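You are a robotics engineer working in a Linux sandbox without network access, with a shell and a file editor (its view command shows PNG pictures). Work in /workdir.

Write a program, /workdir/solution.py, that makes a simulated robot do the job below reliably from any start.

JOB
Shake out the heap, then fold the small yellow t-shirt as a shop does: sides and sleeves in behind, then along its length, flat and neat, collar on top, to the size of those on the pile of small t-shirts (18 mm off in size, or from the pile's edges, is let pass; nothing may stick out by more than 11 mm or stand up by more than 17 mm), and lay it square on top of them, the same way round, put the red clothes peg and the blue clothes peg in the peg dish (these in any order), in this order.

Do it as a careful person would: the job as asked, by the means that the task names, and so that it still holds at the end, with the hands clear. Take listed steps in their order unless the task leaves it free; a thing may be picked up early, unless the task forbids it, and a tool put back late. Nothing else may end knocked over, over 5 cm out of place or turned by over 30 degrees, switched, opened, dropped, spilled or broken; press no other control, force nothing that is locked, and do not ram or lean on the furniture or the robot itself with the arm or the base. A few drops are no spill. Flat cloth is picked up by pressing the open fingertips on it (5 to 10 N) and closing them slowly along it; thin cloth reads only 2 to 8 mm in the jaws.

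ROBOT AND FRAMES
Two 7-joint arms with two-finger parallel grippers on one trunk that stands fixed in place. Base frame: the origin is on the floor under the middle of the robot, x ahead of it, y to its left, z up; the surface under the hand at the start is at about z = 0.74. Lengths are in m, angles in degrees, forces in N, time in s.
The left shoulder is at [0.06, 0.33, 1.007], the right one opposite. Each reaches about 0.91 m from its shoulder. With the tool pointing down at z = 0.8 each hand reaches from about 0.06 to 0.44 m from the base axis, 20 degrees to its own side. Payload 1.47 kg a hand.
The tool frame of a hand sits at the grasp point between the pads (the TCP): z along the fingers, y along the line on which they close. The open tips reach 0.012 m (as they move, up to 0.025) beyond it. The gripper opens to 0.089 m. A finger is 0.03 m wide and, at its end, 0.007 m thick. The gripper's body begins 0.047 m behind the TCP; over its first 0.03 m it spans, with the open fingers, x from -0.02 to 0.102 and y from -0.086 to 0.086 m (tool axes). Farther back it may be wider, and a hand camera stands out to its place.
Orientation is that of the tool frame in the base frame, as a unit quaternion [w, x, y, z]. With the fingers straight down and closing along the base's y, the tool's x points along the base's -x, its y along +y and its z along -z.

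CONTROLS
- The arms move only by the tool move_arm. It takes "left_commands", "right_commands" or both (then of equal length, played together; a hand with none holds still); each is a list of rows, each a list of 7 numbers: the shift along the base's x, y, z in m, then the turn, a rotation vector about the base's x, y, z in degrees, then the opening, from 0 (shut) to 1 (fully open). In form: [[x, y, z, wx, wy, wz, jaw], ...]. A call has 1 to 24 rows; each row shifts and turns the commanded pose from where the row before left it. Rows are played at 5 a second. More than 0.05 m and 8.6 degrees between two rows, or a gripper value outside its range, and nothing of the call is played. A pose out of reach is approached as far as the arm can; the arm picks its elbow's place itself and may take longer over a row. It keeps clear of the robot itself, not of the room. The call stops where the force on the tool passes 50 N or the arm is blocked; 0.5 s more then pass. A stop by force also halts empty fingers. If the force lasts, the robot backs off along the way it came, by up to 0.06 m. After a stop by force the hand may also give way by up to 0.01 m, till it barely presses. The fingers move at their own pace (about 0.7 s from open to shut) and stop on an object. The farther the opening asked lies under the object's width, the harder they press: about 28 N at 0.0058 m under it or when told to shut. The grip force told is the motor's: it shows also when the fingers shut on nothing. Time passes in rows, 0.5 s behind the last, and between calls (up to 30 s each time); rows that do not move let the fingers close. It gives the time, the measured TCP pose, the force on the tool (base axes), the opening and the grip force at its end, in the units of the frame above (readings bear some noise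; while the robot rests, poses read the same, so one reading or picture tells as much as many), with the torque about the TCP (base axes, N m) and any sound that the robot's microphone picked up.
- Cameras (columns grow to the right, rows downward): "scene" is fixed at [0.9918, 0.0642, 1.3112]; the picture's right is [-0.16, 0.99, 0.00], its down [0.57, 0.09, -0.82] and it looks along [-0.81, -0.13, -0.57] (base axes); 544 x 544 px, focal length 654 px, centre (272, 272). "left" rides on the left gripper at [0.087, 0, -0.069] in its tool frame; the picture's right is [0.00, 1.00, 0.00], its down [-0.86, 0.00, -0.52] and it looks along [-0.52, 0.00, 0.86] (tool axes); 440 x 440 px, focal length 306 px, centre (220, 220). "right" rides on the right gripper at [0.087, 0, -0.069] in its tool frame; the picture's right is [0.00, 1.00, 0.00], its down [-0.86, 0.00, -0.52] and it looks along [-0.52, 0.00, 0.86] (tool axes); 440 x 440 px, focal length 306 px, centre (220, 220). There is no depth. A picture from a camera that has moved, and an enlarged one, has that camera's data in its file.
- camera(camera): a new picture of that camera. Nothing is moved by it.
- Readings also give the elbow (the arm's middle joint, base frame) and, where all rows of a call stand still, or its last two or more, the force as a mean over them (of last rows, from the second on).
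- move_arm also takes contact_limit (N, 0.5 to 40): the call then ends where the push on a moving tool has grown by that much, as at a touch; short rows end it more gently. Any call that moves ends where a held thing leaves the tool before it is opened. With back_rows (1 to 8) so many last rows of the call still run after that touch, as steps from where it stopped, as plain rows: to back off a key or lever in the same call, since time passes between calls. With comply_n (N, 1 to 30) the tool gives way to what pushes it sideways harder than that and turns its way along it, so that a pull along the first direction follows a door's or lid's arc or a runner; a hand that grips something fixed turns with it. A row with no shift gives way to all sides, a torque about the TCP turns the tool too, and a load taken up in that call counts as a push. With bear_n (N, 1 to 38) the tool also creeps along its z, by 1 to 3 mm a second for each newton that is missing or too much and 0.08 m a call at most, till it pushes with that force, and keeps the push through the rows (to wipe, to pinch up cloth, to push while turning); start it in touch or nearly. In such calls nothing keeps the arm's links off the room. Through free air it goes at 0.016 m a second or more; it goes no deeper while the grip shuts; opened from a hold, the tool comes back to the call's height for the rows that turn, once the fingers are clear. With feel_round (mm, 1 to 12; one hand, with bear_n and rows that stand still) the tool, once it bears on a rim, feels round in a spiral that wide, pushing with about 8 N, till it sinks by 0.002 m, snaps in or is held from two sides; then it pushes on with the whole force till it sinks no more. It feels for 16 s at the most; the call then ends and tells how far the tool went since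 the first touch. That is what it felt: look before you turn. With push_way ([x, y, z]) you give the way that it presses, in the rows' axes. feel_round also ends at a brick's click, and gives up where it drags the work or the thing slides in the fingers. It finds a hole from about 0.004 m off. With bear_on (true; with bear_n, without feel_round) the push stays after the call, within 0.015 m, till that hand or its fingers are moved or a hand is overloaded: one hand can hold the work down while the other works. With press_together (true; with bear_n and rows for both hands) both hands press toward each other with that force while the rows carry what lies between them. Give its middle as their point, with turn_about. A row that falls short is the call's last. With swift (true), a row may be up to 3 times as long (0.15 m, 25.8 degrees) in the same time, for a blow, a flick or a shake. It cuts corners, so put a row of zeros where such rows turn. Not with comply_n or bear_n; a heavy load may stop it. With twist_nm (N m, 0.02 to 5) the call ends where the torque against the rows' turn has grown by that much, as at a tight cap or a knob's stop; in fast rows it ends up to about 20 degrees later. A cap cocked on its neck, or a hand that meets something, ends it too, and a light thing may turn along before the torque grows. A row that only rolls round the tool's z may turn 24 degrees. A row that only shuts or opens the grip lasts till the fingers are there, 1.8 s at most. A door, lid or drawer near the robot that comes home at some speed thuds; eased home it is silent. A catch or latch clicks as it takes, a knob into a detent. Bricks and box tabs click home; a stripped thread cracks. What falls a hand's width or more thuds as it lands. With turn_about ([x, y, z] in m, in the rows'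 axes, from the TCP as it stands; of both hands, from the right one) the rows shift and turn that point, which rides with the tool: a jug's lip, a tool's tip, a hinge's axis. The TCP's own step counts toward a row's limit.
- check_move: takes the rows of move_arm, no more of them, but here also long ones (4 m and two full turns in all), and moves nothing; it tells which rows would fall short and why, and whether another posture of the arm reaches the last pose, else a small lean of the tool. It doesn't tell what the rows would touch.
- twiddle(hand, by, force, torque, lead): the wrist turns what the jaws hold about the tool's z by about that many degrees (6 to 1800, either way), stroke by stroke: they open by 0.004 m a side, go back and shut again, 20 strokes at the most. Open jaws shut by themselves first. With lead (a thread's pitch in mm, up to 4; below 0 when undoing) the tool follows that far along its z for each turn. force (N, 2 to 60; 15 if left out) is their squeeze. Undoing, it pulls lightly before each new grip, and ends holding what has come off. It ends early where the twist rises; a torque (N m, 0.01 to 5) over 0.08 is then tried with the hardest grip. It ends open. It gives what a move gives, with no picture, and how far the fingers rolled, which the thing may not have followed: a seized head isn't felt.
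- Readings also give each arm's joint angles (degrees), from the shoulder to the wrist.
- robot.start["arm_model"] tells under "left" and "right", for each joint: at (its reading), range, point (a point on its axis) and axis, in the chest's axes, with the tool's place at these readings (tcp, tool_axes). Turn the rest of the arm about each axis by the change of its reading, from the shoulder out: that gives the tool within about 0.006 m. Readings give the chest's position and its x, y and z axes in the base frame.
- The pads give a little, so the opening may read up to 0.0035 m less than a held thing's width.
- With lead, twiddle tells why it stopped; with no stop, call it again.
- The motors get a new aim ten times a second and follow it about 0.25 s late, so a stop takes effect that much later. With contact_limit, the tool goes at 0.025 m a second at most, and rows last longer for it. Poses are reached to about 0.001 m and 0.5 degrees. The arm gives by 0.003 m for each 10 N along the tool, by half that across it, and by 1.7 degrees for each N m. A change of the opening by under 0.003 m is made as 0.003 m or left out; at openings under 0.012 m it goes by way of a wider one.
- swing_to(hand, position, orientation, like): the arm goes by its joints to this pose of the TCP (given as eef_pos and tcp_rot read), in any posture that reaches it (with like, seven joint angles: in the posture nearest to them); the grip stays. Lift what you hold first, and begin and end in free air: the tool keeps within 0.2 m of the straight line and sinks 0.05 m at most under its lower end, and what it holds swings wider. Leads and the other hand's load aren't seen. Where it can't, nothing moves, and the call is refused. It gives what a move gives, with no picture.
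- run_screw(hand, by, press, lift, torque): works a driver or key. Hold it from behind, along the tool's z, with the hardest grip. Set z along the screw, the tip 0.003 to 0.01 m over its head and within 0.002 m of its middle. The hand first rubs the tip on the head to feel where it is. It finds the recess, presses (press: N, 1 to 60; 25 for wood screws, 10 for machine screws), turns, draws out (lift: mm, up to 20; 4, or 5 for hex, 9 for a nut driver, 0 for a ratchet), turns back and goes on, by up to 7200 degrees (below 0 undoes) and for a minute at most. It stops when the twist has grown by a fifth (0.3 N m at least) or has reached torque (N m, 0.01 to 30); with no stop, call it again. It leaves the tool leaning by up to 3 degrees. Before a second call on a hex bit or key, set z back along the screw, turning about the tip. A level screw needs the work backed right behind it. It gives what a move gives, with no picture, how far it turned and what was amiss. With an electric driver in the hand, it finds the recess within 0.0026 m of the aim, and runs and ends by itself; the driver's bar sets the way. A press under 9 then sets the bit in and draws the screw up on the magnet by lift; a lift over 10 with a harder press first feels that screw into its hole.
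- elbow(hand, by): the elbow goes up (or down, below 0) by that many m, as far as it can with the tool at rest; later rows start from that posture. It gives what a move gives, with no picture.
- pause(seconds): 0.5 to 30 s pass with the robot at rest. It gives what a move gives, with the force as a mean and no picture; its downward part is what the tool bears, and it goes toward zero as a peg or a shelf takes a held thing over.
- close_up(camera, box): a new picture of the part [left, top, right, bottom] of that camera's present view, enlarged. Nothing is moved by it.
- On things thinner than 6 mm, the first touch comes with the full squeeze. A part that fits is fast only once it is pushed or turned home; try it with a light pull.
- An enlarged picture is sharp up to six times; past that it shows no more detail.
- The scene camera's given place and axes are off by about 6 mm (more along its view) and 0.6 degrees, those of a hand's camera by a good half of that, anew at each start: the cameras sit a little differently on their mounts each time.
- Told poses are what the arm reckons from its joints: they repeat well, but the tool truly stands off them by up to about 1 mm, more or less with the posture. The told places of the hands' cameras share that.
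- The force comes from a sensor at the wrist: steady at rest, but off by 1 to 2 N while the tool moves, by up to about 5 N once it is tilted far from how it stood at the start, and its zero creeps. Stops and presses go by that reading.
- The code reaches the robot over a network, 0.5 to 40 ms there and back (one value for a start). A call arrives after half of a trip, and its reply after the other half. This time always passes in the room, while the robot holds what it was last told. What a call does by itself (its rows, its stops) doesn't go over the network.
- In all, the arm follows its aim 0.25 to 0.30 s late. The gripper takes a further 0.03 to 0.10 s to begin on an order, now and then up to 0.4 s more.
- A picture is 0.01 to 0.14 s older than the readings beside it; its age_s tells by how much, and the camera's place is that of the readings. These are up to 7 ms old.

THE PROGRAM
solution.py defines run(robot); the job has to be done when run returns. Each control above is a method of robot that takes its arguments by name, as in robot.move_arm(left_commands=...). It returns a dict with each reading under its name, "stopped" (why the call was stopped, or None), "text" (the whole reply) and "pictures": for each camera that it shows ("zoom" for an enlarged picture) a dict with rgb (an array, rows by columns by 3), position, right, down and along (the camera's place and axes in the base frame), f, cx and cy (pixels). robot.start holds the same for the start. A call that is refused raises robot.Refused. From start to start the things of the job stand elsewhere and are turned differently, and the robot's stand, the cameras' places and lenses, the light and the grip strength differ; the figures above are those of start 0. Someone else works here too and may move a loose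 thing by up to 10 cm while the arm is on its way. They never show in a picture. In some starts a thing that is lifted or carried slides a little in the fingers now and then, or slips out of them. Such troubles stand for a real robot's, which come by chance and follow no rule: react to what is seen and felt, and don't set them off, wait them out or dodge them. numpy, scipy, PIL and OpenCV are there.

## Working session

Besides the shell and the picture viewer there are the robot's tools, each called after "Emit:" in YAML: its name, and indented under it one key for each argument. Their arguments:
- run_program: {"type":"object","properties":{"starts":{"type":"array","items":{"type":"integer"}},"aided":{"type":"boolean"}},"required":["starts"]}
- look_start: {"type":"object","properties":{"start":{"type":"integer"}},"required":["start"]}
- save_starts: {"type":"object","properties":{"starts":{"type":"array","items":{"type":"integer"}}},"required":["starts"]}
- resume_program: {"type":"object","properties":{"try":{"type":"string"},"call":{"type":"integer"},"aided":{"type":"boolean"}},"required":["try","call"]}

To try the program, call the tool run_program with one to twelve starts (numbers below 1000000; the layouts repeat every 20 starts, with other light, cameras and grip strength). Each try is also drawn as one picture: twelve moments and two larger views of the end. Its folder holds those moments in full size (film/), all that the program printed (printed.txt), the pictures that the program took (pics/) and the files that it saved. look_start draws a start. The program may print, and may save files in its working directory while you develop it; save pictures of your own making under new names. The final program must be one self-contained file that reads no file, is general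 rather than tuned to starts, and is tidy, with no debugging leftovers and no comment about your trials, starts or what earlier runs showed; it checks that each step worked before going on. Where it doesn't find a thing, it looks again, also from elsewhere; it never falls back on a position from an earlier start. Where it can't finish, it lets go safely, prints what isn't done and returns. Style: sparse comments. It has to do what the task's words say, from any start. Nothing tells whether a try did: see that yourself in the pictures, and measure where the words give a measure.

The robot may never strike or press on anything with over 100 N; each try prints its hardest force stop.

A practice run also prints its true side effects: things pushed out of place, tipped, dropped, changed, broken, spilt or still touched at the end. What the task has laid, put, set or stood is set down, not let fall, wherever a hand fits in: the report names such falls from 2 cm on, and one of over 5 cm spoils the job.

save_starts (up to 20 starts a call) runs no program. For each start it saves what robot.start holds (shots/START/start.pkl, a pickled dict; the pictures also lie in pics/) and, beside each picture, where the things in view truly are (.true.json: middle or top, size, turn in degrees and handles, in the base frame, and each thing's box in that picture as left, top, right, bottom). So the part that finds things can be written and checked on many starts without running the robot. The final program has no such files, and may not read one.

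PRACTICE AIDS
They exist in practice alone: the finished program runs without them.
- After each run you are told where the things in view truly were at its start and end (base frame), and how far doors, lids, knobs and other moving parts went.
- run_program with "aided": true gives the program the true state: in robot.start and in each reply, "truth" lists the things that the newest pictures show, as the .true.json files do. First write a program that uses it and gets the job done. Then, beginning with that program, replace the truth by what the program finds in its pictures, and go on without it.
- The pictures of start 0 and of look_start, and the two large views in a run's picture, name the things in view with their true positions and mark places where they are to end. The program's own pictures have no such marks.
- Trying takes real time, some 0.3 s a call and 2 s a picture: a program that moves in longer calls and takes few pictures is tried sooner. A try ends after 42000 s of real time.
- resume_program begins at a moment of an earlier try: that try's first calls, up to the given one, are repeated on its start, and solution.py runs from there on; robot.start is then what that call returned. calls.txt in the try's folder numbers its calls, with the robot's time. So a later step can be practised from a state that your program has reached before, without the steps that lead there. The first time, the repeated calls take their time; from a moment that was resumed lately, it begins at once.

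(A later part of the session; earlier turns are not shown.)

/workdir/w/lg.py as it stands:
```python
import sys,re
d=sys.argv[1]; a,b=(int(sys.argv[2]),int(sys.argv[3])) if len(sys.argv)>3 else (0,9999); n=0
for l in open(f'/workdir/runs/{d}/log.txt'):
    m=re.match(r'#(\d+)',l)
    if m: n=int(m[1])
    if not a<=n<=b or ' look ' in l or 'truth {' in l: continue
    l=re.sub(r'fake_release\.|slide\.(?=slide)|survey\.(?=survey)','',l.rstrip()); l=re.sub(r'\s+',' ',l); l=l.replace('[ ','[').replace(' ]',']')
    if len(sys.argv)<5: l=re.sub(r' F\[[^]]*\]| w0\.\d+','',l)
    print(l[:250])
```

```bash
cd /workdir; for r in 400 401 402 403 405 407 408 410 411 413 414 417; do echo "== $r"; python3 w/lg.py 022_start$r 0 999 | awk '/^side 1/{c++} c>=1 && !done {print} /^packet/{if(c>=1) done=1}' | grep -E ' l:' | sed -e 's/do_shirt\.//; s/ r:.*//; s/\[[0-9.]*s\/[0-9]*\]//' | grep -E 'pinch l|carry|release|park' | awk '{k=$2; if (k ~ /pinch$/) {p++; if (p%2) next}; print}' | sed -e 's/fold_//; s/lay_over\.//; s/pinch_end\.//; s/home\.//' | tail -9 | cut -c1-110; done
```

```text
== 400
#66  side.park.travel l:[0.559 0.211 1.044] J[-2 6 16 97 -1 76 14]
#69  side.pinch l:[0.408 -0.379 0.771] J[60 62 7 68 -72 22 83]
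#71  side.carry l:[0.39 -0.275 0.777] J[62 44 -3 96 -96 13 112]
#72  side.release l:[0.384 -0.243 0.845] J[60 30 -2 107 -87 12 102]
#73  side.park.travel l:[0.56 0.21 1.044] J[12 7 2 96 0 77 14]
#76  length.pinch l:[0.355 -0.16 0.769] J[49 35 11 104 -10 42 161]
#78  length.carry l:[0.722 -0.113 0.784] J[31 62 5 64 -8 24 134]
#79  length.release l:[0.753 -0.11 0.854] J[29 63 6 50 -6 37 131]
#80  length.park.travel l:[0.56 0.21 1.046] J[-15 7 30 96 -4 77 16]
== 401
#78  side.pinch l:[0.369 -0.398 0.782] J[65 60 -1 72 -55 6 61]
#79  side.carry l:[0.381 -0.288 0.776] J[84 52 -36 99 -56 -21 76]
#80  side.release l:[0.383 -0.256 0.845] J[78 37 -29 106 -70 -15 80]
#81  side.park.travel l:[0.56 0.179 1.044] J[-5 9 24 94 -4 77 19]
#85  length.pinch l:[0.376 -0.178 0.78] J[41 40 21 95 -18 48 150]
#86  length.carry l:[0.678 -0.217 0.783] J[34 68 11 59 -24 15 137]
#87  length.release l:[0.709 -0.221 0.853] J[34 70 15 44 -20 28 129]
#88  length.park.travel l:[0.56 0.18 1.046] J[-32 14 56 93 -12 79 25]
#89  length.park.travel.raise_elbow l:[0.56 0.18 1.046] J[-32 14 56 93 -12 79 25]
== 402
#69  side.release l:[0.39 -0.261 0.845] J[67 36 -17 104 -72 -12 74]
#70  side.park.travel l:[0.56 0.179 1.044] J[-13 10 33 94 -6 78 21]
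#74  length.pinch l:[0.39 -0.182 0.78] J[37 43 25 92 -21 50 148]
#75  length.carry l:[0.682 -0.235 0.78] J[35 72 9 56 -34 4 146]
#76  length.release l:[0.712 -0.241 0.848] J[32 73 18 45 -31 17 135]
#77  length.park.travel l:[0.586 0.105 1.016] J[-34 28 69 93 -21 69 49]
#78  length.park.travel l:[0.571 0.124 1.028] J[-37 25 71 93 -21 74 42]
#80  length.park.travel.raise_elbow l:[0.572 0.125 1.027] J[-21 16 48 94 -8 71 33]
#82  length.park.swing l:[0.56 0.18 1.045] J[16 8 0 94 0 77 16]
== 403
#60  side.park.travel l:[0.56 0.179 1.045] J[0 9 18 94 -3 78 19]
#64  side.pinch l:[0.364 -0.393 0.781] J[63 59 3 73 -67 12 74]
#65  side.carry l:[0.368 -0.281 0.774] J[65 45 -8 92 -113 1 122]
#66  side.release l:[0.37 -0.25 0.845] J[74 34 -22 104 -96 -6 107]
#67  side.park.travel l:[0.559 0.181 1.044] J[8 8 10 94 -1 77 18]
#71  length.pinch l:[0.368 -0.182 0.78] J[48 38 13 96 -11 47 153]
#72  length.carry l:[0.686 -0.192 0.784] J[36 65 6 62 -12 17 134]
#73  length.release l:[0.717 -0.194 0.854] J[35 66 8 48 -9 30 129]
#74  length.park.travel l:[0.56 0.18 1.046] J[-19 11 40 94 -7 78 22]
== 405
#84  side.pinch l:[0.428 -0.388 0.781] J[62 63 0 67 -51 10 59]
#85  side.carry l:[0.427 -0.225 0.773] J[88 54 -46 108 -50 -27 77]
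#86  side.release l:[0.426 -0.194 0.844] J[87 38 -46 114 -63 -23 79]
#87  side.park.travel l:[0.56 0.191 1.045] J[-3 9 21 94 -3 78 18]
#91  length.pinch l:[0.408 -0.151 0.781] J[38 38 20 97 -17 47 155]
#92  length.carry l:[0.739 -0.141 0.783] J[28 69 10 58 -20 16 136]
#93  length.release l:[0.77 -0.141 0.854] J[28 70 14 44 -18 28 131]
#94  length.park.travel l:[0.56 0.189 1.045] J[-32 12 54 94 -10 78 23]
#95  length.park.travel.raise_elbow l:[0.56 0.189 1.045] J[-32 12 54 94 -10 78 23]
== 407
#64  side.carry l:[0.371 -0.274 0.775] J[67 45 -10 93 -116 1 127]
#65  side.release l:[0.371 -0.242 0.845] J[77 34 -25 102 -106 -7 119]
#66  side.park.travel l:[0.544 0.146 1.027] J[41 51 -62 49 -135 -95 176]
#67  side.park.travel l:[0.545 0.15 1.028] J[41 50 -62 49 -135 -95 175]
#69  side.park.swing l:[0.559 0.18 1.044] J[24 8 -7 94 1 77 16]
#73  length.pinch l:[0.377 -0.172 0.781] J[53 37 6 97 -5 46 148]
#74  length.carry l:[0.689 -0.18 0.784] J[38 65 1 60 -2 22 127]
#75  length.release l:[0.72 -0.183 0.857] J[37 67 2 44 -1 36 125]
#76  length.park.travel l:[0.56 0.18 1.042] J[-5 9 24 94 -4 78 19]
== 408
#63  side.carry l:[0.382 -0.272 0.775] J[95 58 -51 99 -64 -26 98]
#64  side.release l:[0.381 -0.241 0.844] J[97 46 -54 105 -78 -25 104]
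#65  side.park.travel l:[0.546 0.158 1.028] J[39 50 -60 48 -136 -95 175]
#66  side.park.travel l:[0.546 0.162 1.03] J[39 50 -60 48 -136 -95 175]
#67  side.park.swing l:[0.56 0.19 1.044] J[12 8 4 95 0 77 16]
#71  length.pinch l:[0.376 -0.18 0.779] J[54 38 6 95 -5 47 149]
#72  length.carry l:[0.687 -0.185 0.785] J[38 65 2 59 -2 23 128]
#73  length.release l:[0.719 -0.185 0.855] J[37 67 2 44 -1 36 125]
#74  length.park.travel l:[0.561 0.191 1.045] J[-8 9 25 94 -4 78 19]
== 410
#84  side.carry l:[0.395 -0.26 0.775] J[92 56 -49 101 -61 -25 92]
#85  side.release l:[0.396 -0.228 0.844] J[94 44 -52 107 -76 -24 99]
#86  side.park.travel l:[0.548 0.173 1.031] J[37 49 -57 48 -139 -94 175]
#87  side.park.travel l:[0.548 0.176 1.032] J[36 49 -57 47 -139 -95 175]
#88  side.park.swing l:[0.56 0.2 1.044] J[13 7 2 96 0 77 15]
#92  length.pinch l:[0.368 -0.156 0.78] J[51 34 7 102 -6 44 149]
#93  length.carry l:[0.688 -0.164 0.786] J[37 63 2 62 -4 25 128]
#94  length.release l:[0.718 -0.165 0.857] J[36 64 3 47 -3 38 125]
#95  length.park.travel l:[0.561 0.2 1.045] J[-9 9 26 94 -4 78 17]
== 411
#80  side.pinch l:[0.415 -0.386 0.781] J[62 62 0 70 -52 9 60]
#81  side.carry l:[0.417 -0.241 0.774] J[88 55 -46 104 -53 -27 81]
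#82  side.release l:[0.418 -0.21 0.845] J[87 39 -46 111 -66 -22 83]
#83  side.park.travel l:[0.56 0.2 1.044] J[-6 8 22 95 -3 77 17]
#87  length.pinch l:[0.406 -0.163 0.78] J[38 40 21 94 -18 49 155]
#88  length.carry l:[0.727 -0.162 0.782] J[30 69 10 60 -23 11 139]
#89  length.release l:[0.758 -0.163 0.854] J[28 69 14 48 -20 23 132]
#90  length.park.travel l:[0.561 0.201 1.043] J[-41 14 63 96 -13 78 24]
#91  length.park.travel.raise_elbow l:[0.56 0.201 1.044] J[-13 8 30 96 -4 77 17]
== 413
#66  side.carry l:[0.388 -0.311 0.774] J[59 50 -3 97 -39 -14 32]
#67  side.release l:[0.397 -0.281 0.844] J[48 38 8 105 -44 -9 30]
#68  side.park.travel l:[0.56 0.17 1.045] J[-13 11 34 93 -6 78 22]
#72  length.pinch l:[0.367 -0.201 0.78] J[37 45 29 90 -26 52 148]
#73  length.carry l:[0.233 -0.162 0.803] J[38 27 34 115 -22 44 159]
#74  length.carry l:[0.682 -0.289 0.781] J[41 96 14 21 -30 5 133]
#75  length.release l:[0.684 -0.289 0.785] J[44 95 2 21 -3 5 119]
#76  length.park.travel l:[0.56 0.17 1.044] J[-31 15 56 93 -12 79 26]
#77  length.park.travel.raise_elbow l:[0.56 0.17 1.044] J[-31 15 56 93 -12 79 26]
== 414
#67  side.release l:[0.358 -0.236 0.845] J[99 44 -55 111 -69 -30 89]
#68  side.park.travel l:[0.55 0.201 1.035] J[32 47 -50 47 -144 -95 175]
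#69  side.park.travel l:[0.55 0.205 1.036] J[32 47 -50 47 -144 -95 175]
#70  side.park.swing l:[0.56 0.22 1.044] J[19 6 -7 97 1 77 12]
#74  length.pinch l:[0.367 -0.154 0.78] J[50 34 9 103 -8 43 142]
#75  length.carry l:[0.229 -0.128 0.802] J[57 18 13 124 -6 39 153]
#76  length.carry l:[0.679 -0.207 0.782] J[39 66 3 63 -7 12 124]
#77  length.release l:[0.71 -0.213 0.853] J[37 67 5 49 -5 25 121]
#78  length.park.travel l:[0.56 0.221 1.046] J[-19 7 34 97 -4 77 15]
== 417
#91  side.park.travel l:[0.56 0.21 1.044] J[-2 7 17 96 -2 78 15]
#95  side.pinch l:[0.367 -0.375 0.781] J[61 56 6 77 -76 15 84]
#96  side.carry l:[0.363 -0.258 0.775] J[60 41 0 100 -114 9 124]
#97  side.release l:[0.362 -0.226 0.846] J[62 28 -5 110 -103 5 112]
#98  side.park.travel l:[0.56 0.211 1.044] J[13 7 1 96 0 77 14]
#102  length.pinch l:[0.378 -0.162 0.779] J[50 36 8 99 -7 45 154]
#103  length.carry l:[0.678 -0.147 0.789] J[35 61 4 62 -5 33 131]
#104  length.release l:[0.708 -0.145 0.856] J[34 64 4 46 -3 47 128]
#105  length.park.travel l:[0.56 0.209 1.047] J[-6 8 22 95 -2 78 16]
```

```bash
cd /workdir; cat w/kin.py; cat w/mock.py; cat w/lay.py; cat w/rv.py; cat w/util.py; cat /tmp/t.py
```

```text
import numpy as np, pickle
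from scipy.spatial.transform import Rotation as Rot
def rod(a,t):
    K=np.array([[0,-a[2],a[1]],[a[2],0,-a[0]],[-a[1],a[0],0]])
    return np.eye(3)+np.sin(t)*K+(1-np.cos(t))*K@K
class Kin:
    def __init__(s,m,chest=(0,0,1.007)):
        s.at=np.radians(m['at']); s.rng=np.radians(m['range']); s.pt=np.array(m['point'])+chest
        s.ax=np.array(m['axis']); s.ax/=np.linalg.norm(s.ax,axis=1)[:,None]
        s.tcp=np.array(m['tcp'])+chest; s.R=np.array(m['tool_axes']).T
    def fk(s,q):
        R=np.eye(3); t=np.zeros(3); P=[];A=[]
        for i in range(7):
            p=R@s.pt[i]+t; a=R@s.ax[i]; P.append(p);A.append(a)
            Q=rod(a,q[i]-s.at[i]); R=Q@R; t=Q@(t-p)+p
        return R@s.tcp+t,R@s.R,np.array(P),np.array(A)
    def ik(s,p,R,q,n=60):
        q=q.copy()
        for _ in range(n):
            x,M,P,A=s.fk(q)
            e=np.r_[p-x,0.3*Rot.from_matrix(R@M.T).as_rotvec()]
            if np.linalg.norm(e)<5e-4: break
            J=np.vstack([np.cross(A,x-P).T,0.3*A.T])
            d=J.T@np.linalg.solve(J@J.T+0.002*np.eye(6),e)
            q=np.clip(q+d*min(1,0.3/np.abs(d).max()),s.rng[:,0],s.rng[:,1])
        return q,np.linalg.norm(e)
if __name__=='__main__':
    st=pickle.load(open('/workdir/shots/0/start.pkl','rb'))
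    np.set_printoptions(precision=3,suppress=True,linewidth=150)
    for h in ('left','right'):
        k=Kin(st['arm_model'][h])
        print(h,k.fk(np.zeros(7)))
    k=Kin(st['arm_model']['right'])
    print(k.fk(np.radians([104.8, -94.5, -55.5, 86.9, -97.5, 124.0, -172.1]))[:2])
    R0=np.diag([-1.,1,-1])
    for z in (0.745,0.9,1.1,1.2,1.3,1.4,1.5):
        row=[]
        for tilt in (0,15,30,45,60,90):
            R=Rot.from_rotvec([0,-np.radians(tilt),0]).as_matrix()@R0
            q=k.at; best=0
            for r in np.arange(0.35,1.0,0.01):
                q,e=k.ik(np.array([0.06+r,-0.33,z]),R,q)
                if e<1e-3: best=r
            row.append(best)
        print(z,np.array(row))
import sys, pickle, json, numpy as np
sys.path.insert(0,'/workdir/w')
from kin import Kin
from scipy.spatial.transform import Rotation as Rot
class Refused(Exception): pass
class Mock:
    Refused=Refused
    def __init__(s,i):
        s.start=pickle.load(open(f'/workdir/shots/{i}/start.pkl','rb'))
        s.start['truth']=json.load(open(f'/workdir/shots/{i}/pics/000_right.true.json'))['things']
        s.k={h:Kin(s.start['arm_model'][h]) for h in ('left','right')}
        s.q={h:s.k[h].at.copy() for h in s.k}; s.t=0; s.w={h:0.089 for h in s.k}
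    def reply(s,text=''):
        r=dict(s.start); r['text']=text; r['time_s']=s.t
        for h in s.k:
            p,R,Pt,_=s.k[h].fk(s.q[h])
            r[h+'_eef_pos']=list(p); r[h+'_tcp_rot']=list(np.roll(Rot.from_matrix(R).as_quat(),1))
            r[h+'_joint angles']=list(np.degrees(s.q[h])); r[h+'_elbow']=list(Pt[3]); r[h+'_width']=round(s.w[h],4)
        return r
    def gap(s):
        L={}
        for h in s.k:
            p,R,Pt,_=s.k[h].fk(s.q[h]); z=R[:,2]
            ch=[p-0.05*z,p-0.247*z,Pt[5],Pt[3]]
            L[h]=np.vstack([np.linspace(a,b,8) for a,b in zip(ch,ch[1:])]+[p+R@[0.087,0,-0.069]])
        return np.linalg.norm(L['left'][:,None]-L['right'][None],axis=2).min()
    def move_arm(s,left_commands=None,right_commands=None,swift=False,**kw):
        text=''
        if left_commands and right_commands: assert len(left_commands)==len(right_commands)
        for h,rows in (('left',left_commands),('right',right_commands)):
            if not rows: continue
            assert 1<=len(rows)<=24; n=len(rows)
            p,R,_,_=s.k[h].fk(s.q[h])
            for i,r in enumerate(rows):
                m=3 if swift else 1
                assert np.linalg.norm(r[:3])<=0.05*m and np.linalg.norm(r[3:6])<=8.6*m and 0<=r[6]<=1,r
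                p=p+r[:3]; R=Rot.from_rotvec(r[3:6],degrees=True).as_matrix()@R
                s.q[h],e=s.k[h].ik(p,R,s.q[h]); s.w[h]=max(0.004,r[6]*0.089)
                if e>0.004: text+=f'{h} short row {i} {e:.3f}; '
        s.t+=0.2*n+0.5
        if s.gap()<0.17: text+=f'gap {s.gap():.3f}'
        return s.reply(text)
    def swing_to(s,hand,position,orientation,like=None):
        q,e=s.k[hand].ik(np.array(position),Rot.from_quat(np.roll(orientation,-1)).as_matrix(),np.radians(like),200)
        s.q[hand]=q; s.t+=3
        return s.reply(f'swing err {e:.4f}' if e>0.002 else '')
    def camera(s,camera): return s.reply()
    def close_up(s,camera,box): r=s.reply(); r['pictures']={'zoom':r['pictures'][camera]}; return r
    def check_move(s,**k): return {'text':'ok'}
    def pause(s,seconds): s.t+=seconds; return s.reply()
if __name__=='__main__':
    import os; os.chdir('/tmp'); sys.path.insert(0,'/workdir')
    import solution
    solution.run(Mock(int(sys.argv[1])))
import glob, re, numpy as np
LAY={}
for d in sorted(glob.glob('/workdir/runs/019_*')+glob.glob('/workdir/runs/020_*')):
    n=int(d.split('start')[1])%20; t=open(d+'/log.txt').read()
    LAY[n]=eval(t.split('ALL ')[1].split('\n')[0]); LAY[n]['dir']=d; LAY[n]['edge']=float(re.search(r'^edge (\S+)',t,re.M).group(1))
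def rect(t):
    c=np.array(t['centre'][:2]); a=np.radians(t['yaw']); u=np.array([np.cos(a),np.sin(a)]); v=np.array([-u[1],u[0]])
    return np.array([c+i*u*t['size'][0]/2+j*v*t['size'][1]/2 for i,j in ((1,1),(1,-1),(-1,-1),(-1,1))])
if __name__=='__main__':
    for n,L in LAY.items():
        f=lambda k:(np.round(L[k]['centre'][:2],2).tolist(),L[k].get('yaw')) if k in L else None
        print(n,'edge',L['edge'],'heap',f('small yellow t-shirt')[0],'pile',f('small folded green t-shirt'),'dish',f('peg dish'),'hamper',f('small linen hamper'),[k for k in L if not re.search('t-shirt|peg|hamper|patch|dir|edge',k)])
import sys; sys.path.insert(0,'/workdir/w')
from util import *
import re
def looks(d):
    fs=sorted(f for f in glob.glob(d+'/pics/*.png') if not os.path.basename(f).startswith('000'))
    L=open(d+'/log.txt').read().split('\n'); out=[]; tag='start'
    for i,l in enumerate(L):
        m=re.match(r'#(\d+) look (\w+)',l)
        if m and m[2]!='start':
            t=eval(L[i+1].split('truth ')[1]) if 'truth {' in L[i+1] else None
            out.append((int(m[1]),m[2],t,tag))
        m=re.match(r'#(\d+) \[.*?\] ([\w.]+)',l)
        if m: tag=m[2]
    return [(f,)+o for f,o in zip(fs,out)]
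def tile(f,n,cam,t,tag,size,box,name='',marks=True):
    p=load(f); res=(box[1]-box[0])/size
    if cam!='right': im=cv2.resize(p['rgb'],(size,size),interpolation=cv2.INTER_AREA)
    else:
        if 'transfer' in tag or 'place' in tag:
            c=p['position']; box=(c[0]-0.2,c[0]+0.3,c[1]-0.22,c[1]+0.28); res=0.5/size; z=0.78
        else: z=0.745
        im=ortho(p,*box,res,z)[:size,:size].copy()
        if t and marks:
            for nm,q in zip(['H1','H2','S1','S2','N'],t['own_corners']+[t['neck']]):
                uv=(int((box[3]-q[1])/res),int((box[1]-q[0])/res)); cv2.circle(im,uv,2,(255,0,255),-1); cv2.putText(im,nm,(uv[0]+3,uv[1]),0,0.35,(255,0,255),1)
    cv2.putText(im,f"{name} #{n} {tag.split('.')[0]} {(t['lies_open'],t['top_z']) if t else ''}",(4,14),0,0.42,(0,0,255),1)
    return im
if __name__=='__main__':
    run=sys.argv[1]; size=int(sys.argv[3]); sel=eval(sys.argv[4]); rows=[]; W=float(sys.argv[5]) if len(sys.argv)>5 else 0.64
    for s in sys.argv[2].split(','):
        d=f'/workdir/runs/{run}_start{s}' if run!='-' else f'/workdir/runs/{s}'; ls=looks(d)
        c=load(next(l for l in ls if l[2]=='right')[0])['position']; cx=c[0]+0.12; cy=c[1]+0.04
        box=(cx-W/2,cx+W/2,cy-W/2,cy+W/2)
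        rows.append([tile(*l,size,box,s) for i,l in enumerate(ls) if sel(i,l)])
    n=max(map(len,rows))
    save('/workdir/w/a.png',np.vstack([np.hstack(r+[r[0]*0]*(n-len(r))) for r in rows]))
import numpy as np, cv2, json, pickle, glob, os
def load(path):
    p=json.load(open(path.replace('.png','.json')))
    p={k:(np.array(v) if isinstance(v,list) else v) for k,v in p.items()}
    p['rgb']=cv2.imread(path)[:,:,::-1].copy()
    return p
def project(p,P):
    d=np.asarray(P,float)-p['position']
    z=d@p['along']
    return np.stack([p['cx']+p['f']*(d@p['right'])/z,p['cy']+p['f']*(d@p['down'])/z],-1),z
def ortho(p,x0,x1,y0,y1,res=0.002,z=0.74):
    xs=np.arange(x1,x0,-res); ys=np.arange(y1,y0,-res)
    X,Y=np.meshgrid(xs,ys,indexing='ij')
    uv,d=project(p,np.stack([X,Y,np.full_like(X,z)],-1))
    uv[d<0.02]=-10
    return cv2.remap(p['rgb'],(uv[...,0]-0.5).astype('f4'),(uv[...,1]-0.5).astype('f4'),cv2.INTER_CUBIC)
def grid(im,x0,x1,y0,y1,res):
    im=im.copy()
    for x in np.arange(np.ceil(x0*10)/10,x1,0.1):
        r=int((x1-x)/res); cv2.line(im,(0,r),(8,r),(0,255,255),1); cv2.putText(im,f'{x:.1f}',(10,r+4),0,0.4,(0,255,255),1)
        for y in np.arange(np.ceil(y0*10)/10,y1,0.1):
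            cv2.circle(im,(int((y1-y)/res),r),1,(0,255,255),-1)
    for y in np.arange(np.ceil(y0*10)/10,y1,0.1):
        c=int((y1-y)/res); cv2.putText(im,f'{y:.1f}',(c-12,12),0,0.4,(0,255,255),1)
    return im
def save(n,im): cv2.imwrite(n,np.ascontiguousarray(im[:,:,::-1]))
import sys,time; sys.path.insert(0,'/workdir/w')
from rv import *
from lay import *
for f in ('head','consts','vis','arms','job'): exec(open(f'/workdir/w/{f}.py').read())
def say(*a): print(round(a[-1],3),end=' ') if a[0]=='berth' else 0
def sheet(ims,n,name='a'):
    ims=ims+[ims[0]*0]*(-len(ims)%n); save(f'/workdir/w/{name}.png',np.vstack([np.hstack(ims[i:i+n]) for i in range(0,len(ims),n)]))
class R: start={}
ims=[]
for n,L in LAY.items():
    fs=sorted(glob.glob(L['dir']+'/pics/*right.png'))[1:]; ps=[load(f) for f in fs]
    i=next(i for i in range(len(ps)-1) if norm(ps[i+1]['position'][:2]-ps[i]['position'][:2]-[0.08,0.09])<0.01)
    j=Job(R); j.edge=L['edge']; t=time.time()
    vs=[View(p) for p in ps[i-1:i+2]]
    j.pile,j.pile_axis,*s=View(ps[-3],0.037).things('green',0.01)[0].frame(0); j.size=np.add(s,(0.009,0.006))
    for m in tall_things(vs[1:]): j.things[0.1]|=m
    for v in vs[:2]: j.note(v)
    t1=time.time(); j.arms.room=j.chart(); o,u=j.site(); t2=time.time()
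    im=vs[0].rgb.astype('u1')//2
    for h,c in ((0.1,(255,0,0)),(0.03,(0,255,255)),(0.012,(0,0,255))): im[j.things[h]>0]=c
    P=lambda p,c,k=1:cv2.polylines(im,[cell(p).round().astype(int)],True,c,k)
    P(corners(j.pile,j.pile_axis,*j.size),(0,255,0),2)
    P([o+a*u+b*leftof(u) for a,b in list(OUTLINE)+[(a,-b) for a,b in OUTLINE[::-1]]],(255,255,0),2)
    j.shirt=blobs(filled(corners(o+0.25*u,u,0.23,0.2)))[0]
    (p,a1),(T,a2)=j.berth(); ax=way(a1); t3=time.time(); P(corners(p,ax,*j.size),(0,200,0),2); P(corners(T,way(a2),*j.size),(255,150,0),2)
    home=j.pile,angle(j.pile_axis); out=[]
    for k in range(5):
        if j.strain(j.pile,j.pile_axis)<0.008: break
        lean,stops,e,spin=j.plan_push(p,angle(ax)); j.pile,j.pile_axis=e,way(angle(j.pile_axis)+spin); out.append((lean,round(wrap(stops[0][1])),round(spin)))
        cv2.polylines(im,[cell([s[0] for s in stops]).round().astype(int)],False,(255,255,255),2)
    t4=time.time(); back=[]
    for k in range(5):
        off=norm(home[0]-j.pile)
        if max(off,0.002*abs(home[1]-angle(j.pile_axis)))<0.007+0.003*k: break
        lean,stops,e,spin=j.plan_push(home[0]+(off>0.07)*np.array([-0.006,0.025]),home[1]); j.pile,j.pile_axis=e,way(angle(j.pile_axis)+spin); back.append((lean,round(wrap(stops[0][1])),round(spin)))
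        cv2.polylines(im,[cell([s[0] for s in stops]).round().astype(int)],False,(255,0,255),2)
    tr=next(t for t in np.arange(0.43,0.2,-0.01) if norm(at(o+(t+0.012)*u+0.15*leftof(u),0.41)-SHOULDER['left'])<0.895)
    print(n,o.round(3),round(angle(u)),'trav',round(tr,2),'P',p.round(2),round(angle(ax)),'T',T.round(2),a2-180,out,back,np.diff([t,t1,t2,t3,t4]).round(1))
    im=cv2.resize(im[60:500,130:660],(400,332),interpolation=cv2.INTER_AREA); cv2.putText(im,str(n),(10,25),0,0.7,(255,255,255),2); ims.append(im)
sheet(ims,4)
```

```bash
cd /workdir; ls; ls w; cat w/mk.sh; cat w/head.py w/consts.py
```

```text
pics
runs
shots
solution.py
start0
w
a.png
arms.py
arms_old.py
arms_v1.py
b.png
consts.py
dbg.py
dbg_old.py
e1.py
e10.py
e11.py
e12.py
e2.py
e3.py
e4.py
e5.py
e6.py
e7.py
e8.py
e9.py
ends.py
ev.py
fake.py
feas.py
head.py
job.py
job_v1.py
kin.py
last.py
lay.py
lg.py
lib0.py
lib1.py
lib2.py
mk.sh
mock.py
mock2.py
mock3.py
rowsview.py
rv.py
seg0.py
segt.py
sheet.py
st.py
starts0.png
starts1.png
starts2.png
starts3.png
t1.py
t_009.png
t_010.png
t_011.png
t_012.png
t_013.png
t_014.png
t_survey.py
tail.py
tri.py
util.py
vis.py
vis_old.py
vis_v1.py
cd /workdir/w; cat head.py consts.py dbg.py vis.py arms.py job.py ${1:-tail.py} > ../solution.py
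from itertools import product

import cv2
import numpy as np
from numpy.linalg import norm
from scipy.spatial.transform import Rotation as Rot
from scipy.stats import theilslopes

TABLE = 0.74
HANDS = ('left', 'right')
SHOULDER = {'left': np.array([0.06, 0.33, 1.007]), 'right': np.array([0.06, -0.33, 1.007])}
POSTURE = {'left': [30, 10, 0, 80, 0, 100, 0], 'right': [10, 10, 0, 80, 0, 100, 0]}
FULL = 0.089
NIB = 0.024
UP = np.array([0., 0., 1.])


def unit(v):
    return np.asarray(v, float) / (norm(v) + 1e-12)


def way(degrees):
    return np.array([np.cos(np.radians(degrees)), np.sin(np.radians(degrees))])


def angle(v):
    return np.degrees(np.arctan2(v[1], v[0]))


def wrap(a, period=360):
    return (a + period / 2) % period - period / 2


def leftof(v):
    return np.array([-v[1], v[0]])


def at(xy, height):
    return np.array([xy[0], xy[1], TABLE + height])


def tilt(toward, lean):
    e = way(toward)
    return Rot.from_rotvec(np.radians(lean) * np.array([e[1], -e[0], 0]))


def facing(heading, lean=0.):
    """Fingers down, camera toward heading, fingertips leaning that way."""
    return tilt(heading, lean) * Rot.from_euler('z', heading, degrees=True) * Rot.from_euler('x', 180, degrees=True)


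def azimuth(hand, p):
    return angle(np.asarray(p)[:2] - SHOULDER[hand][:2])


def stretch(hand, nib, rot):
    """Distance from shoulder to wrist that a fingertip pose asks for."""
    z = rot.apply(UP)
    flange = np.asarray(nib) - (0.247 + NIB) * z - SHOULDER[hand]
    return norm(flange - 0.076 * unit(flange - (flange @ z) * z))


def reaching(hand, nib, rot, limit=0.618):
    """The orientation rot, leant away from the shoulder as far as the reach needs."""
    tries = [tilt(azimuth(hand, nib), lean) * rot for lean in range(0, 88, 3)]
    return next((r for r in tries if stretch(hand, nib, r) < limit), min(tries, key=lambda r: stretch(hand, nib, r)))


def stance(hand, xy, heading, least=0):
    """The heading and lean nearest to those asked for that reach a place on the table."""
    own = azimuth(hand, xy)
    for share in np.linspace(0, 1, 11):
        h = heading + (own - heading) * share
        for lean in range(least, max(least, int(16 + 32 * share)) + 1, 2):
            if stretch(hand, at(xy, 0.03), facing(h, lean)) < 0.625:
                return h, lean
    return own, 48


def natural(hand, xy, heading):
    """The heading or its opposite, whichever is easier on the wrist."""
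    return azimuth(hand, xy) + wrap(heading - azimuth(hand, xy), 180)


def span(hand, xy):
    return norm(np.asarray(xy)[:2] - SHOULDER[hand][:2])


def heading_of(rot):
    return angle(rot.apply([0, 1, 0])) + 90


def outward(xy, v):
    """Orientations for two hands side by side along v, their cameras facing apart."""
    return {'left': facing(min(angle(v), azimuth('left', xy) + 158)), 'right': facing(angle(-v))}


def pusher(xy, normal, lean, roll):
    """The pose in which the fingers touch the pile's edge at xy: tips first if lean is above 0, and shut if rolled."""
    cos, sin = way(abs(lean))
    height = 0.003 + 0.015 * sin + 0.0001 * abs(roll)
    back = 0.015 * cos if lean > 0 else (0.015 + (0.035 - height) * sin) / cos
    rot = facing(normal + 180 * (lean <= 0), abs(lean)) * Rot.from_euler('x', roll, degrees=True)
    return at(xy - back * way(normal), height) + (0 if roll else 0.012) * rot.apply(UP), rot, 0. if roll else 1.


def corners(middle, u, length, width):
    return np.array([middle + a * length / 2 * u + b * width / 2 * leftof(u) for a, b in ((1, 1), (1, -1), (-1, -1), (-1, 1))])


def around(xy, r):
    return [xy] + [xy + r * way(a) for a in (0, 90, -90, 180)]


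def cheapest(cost, *ranges):
    return min(product(*ranges), key=lambda choice: cost(*choice))


def beyond(*excesses):
    return sum(max(0, e) for e in excesses)




PILE = 0.041
PRESS = 5
PEG_LEAN = 15
STEPS = 9
HOLD = 0.07
LINE = way(-42)
WAIST = np.linspace(0.05, 0.22, 12)
SIDE = np.linspace(0.03, 0.4, 20)
OUTLINE = (0, 0.175), (0.14, 0.175), (0.27, 0.205), (0.36, 0.22), (0.43, 0.18)
ARC = (0, 0.03, 0), (0.23, 0.012, 0.3), (0.6, 0.012, 0.35), (0.9, 0.016, 0.15), (1, 0.016, 0)
SLACK = {'left': {1: 0.004, -1: 0.02}, 'right': {1: 0.03, -1: 0.04}}
HULL = np.array([(x, side * y, z) for x, y, z in ((0.016, 0.028, 0), (-0.016, 0.028, 0), (0, 0.048, -0.04), (0.02, 0.072, -0.071),
                                                  (-0.02, 0.072, -0.071), (0.102, 0.025, -0.075), (-0.035, 0, -0.1)) for side in (1, -1)])
DODGES = sorted(product(np.arange(0, 0.15, 0.007), (0, 25, -25, 55, -55), (0, 26)), key=lambda d: d[0] + 0.0003 * (abs(d[1]) + d[2]))
BACKWARD = sorted(product((0, -7, -14), (0, 15, -15, 28, -28)), key=lambda t: abs(t[1]) - 2 * t[0])
```

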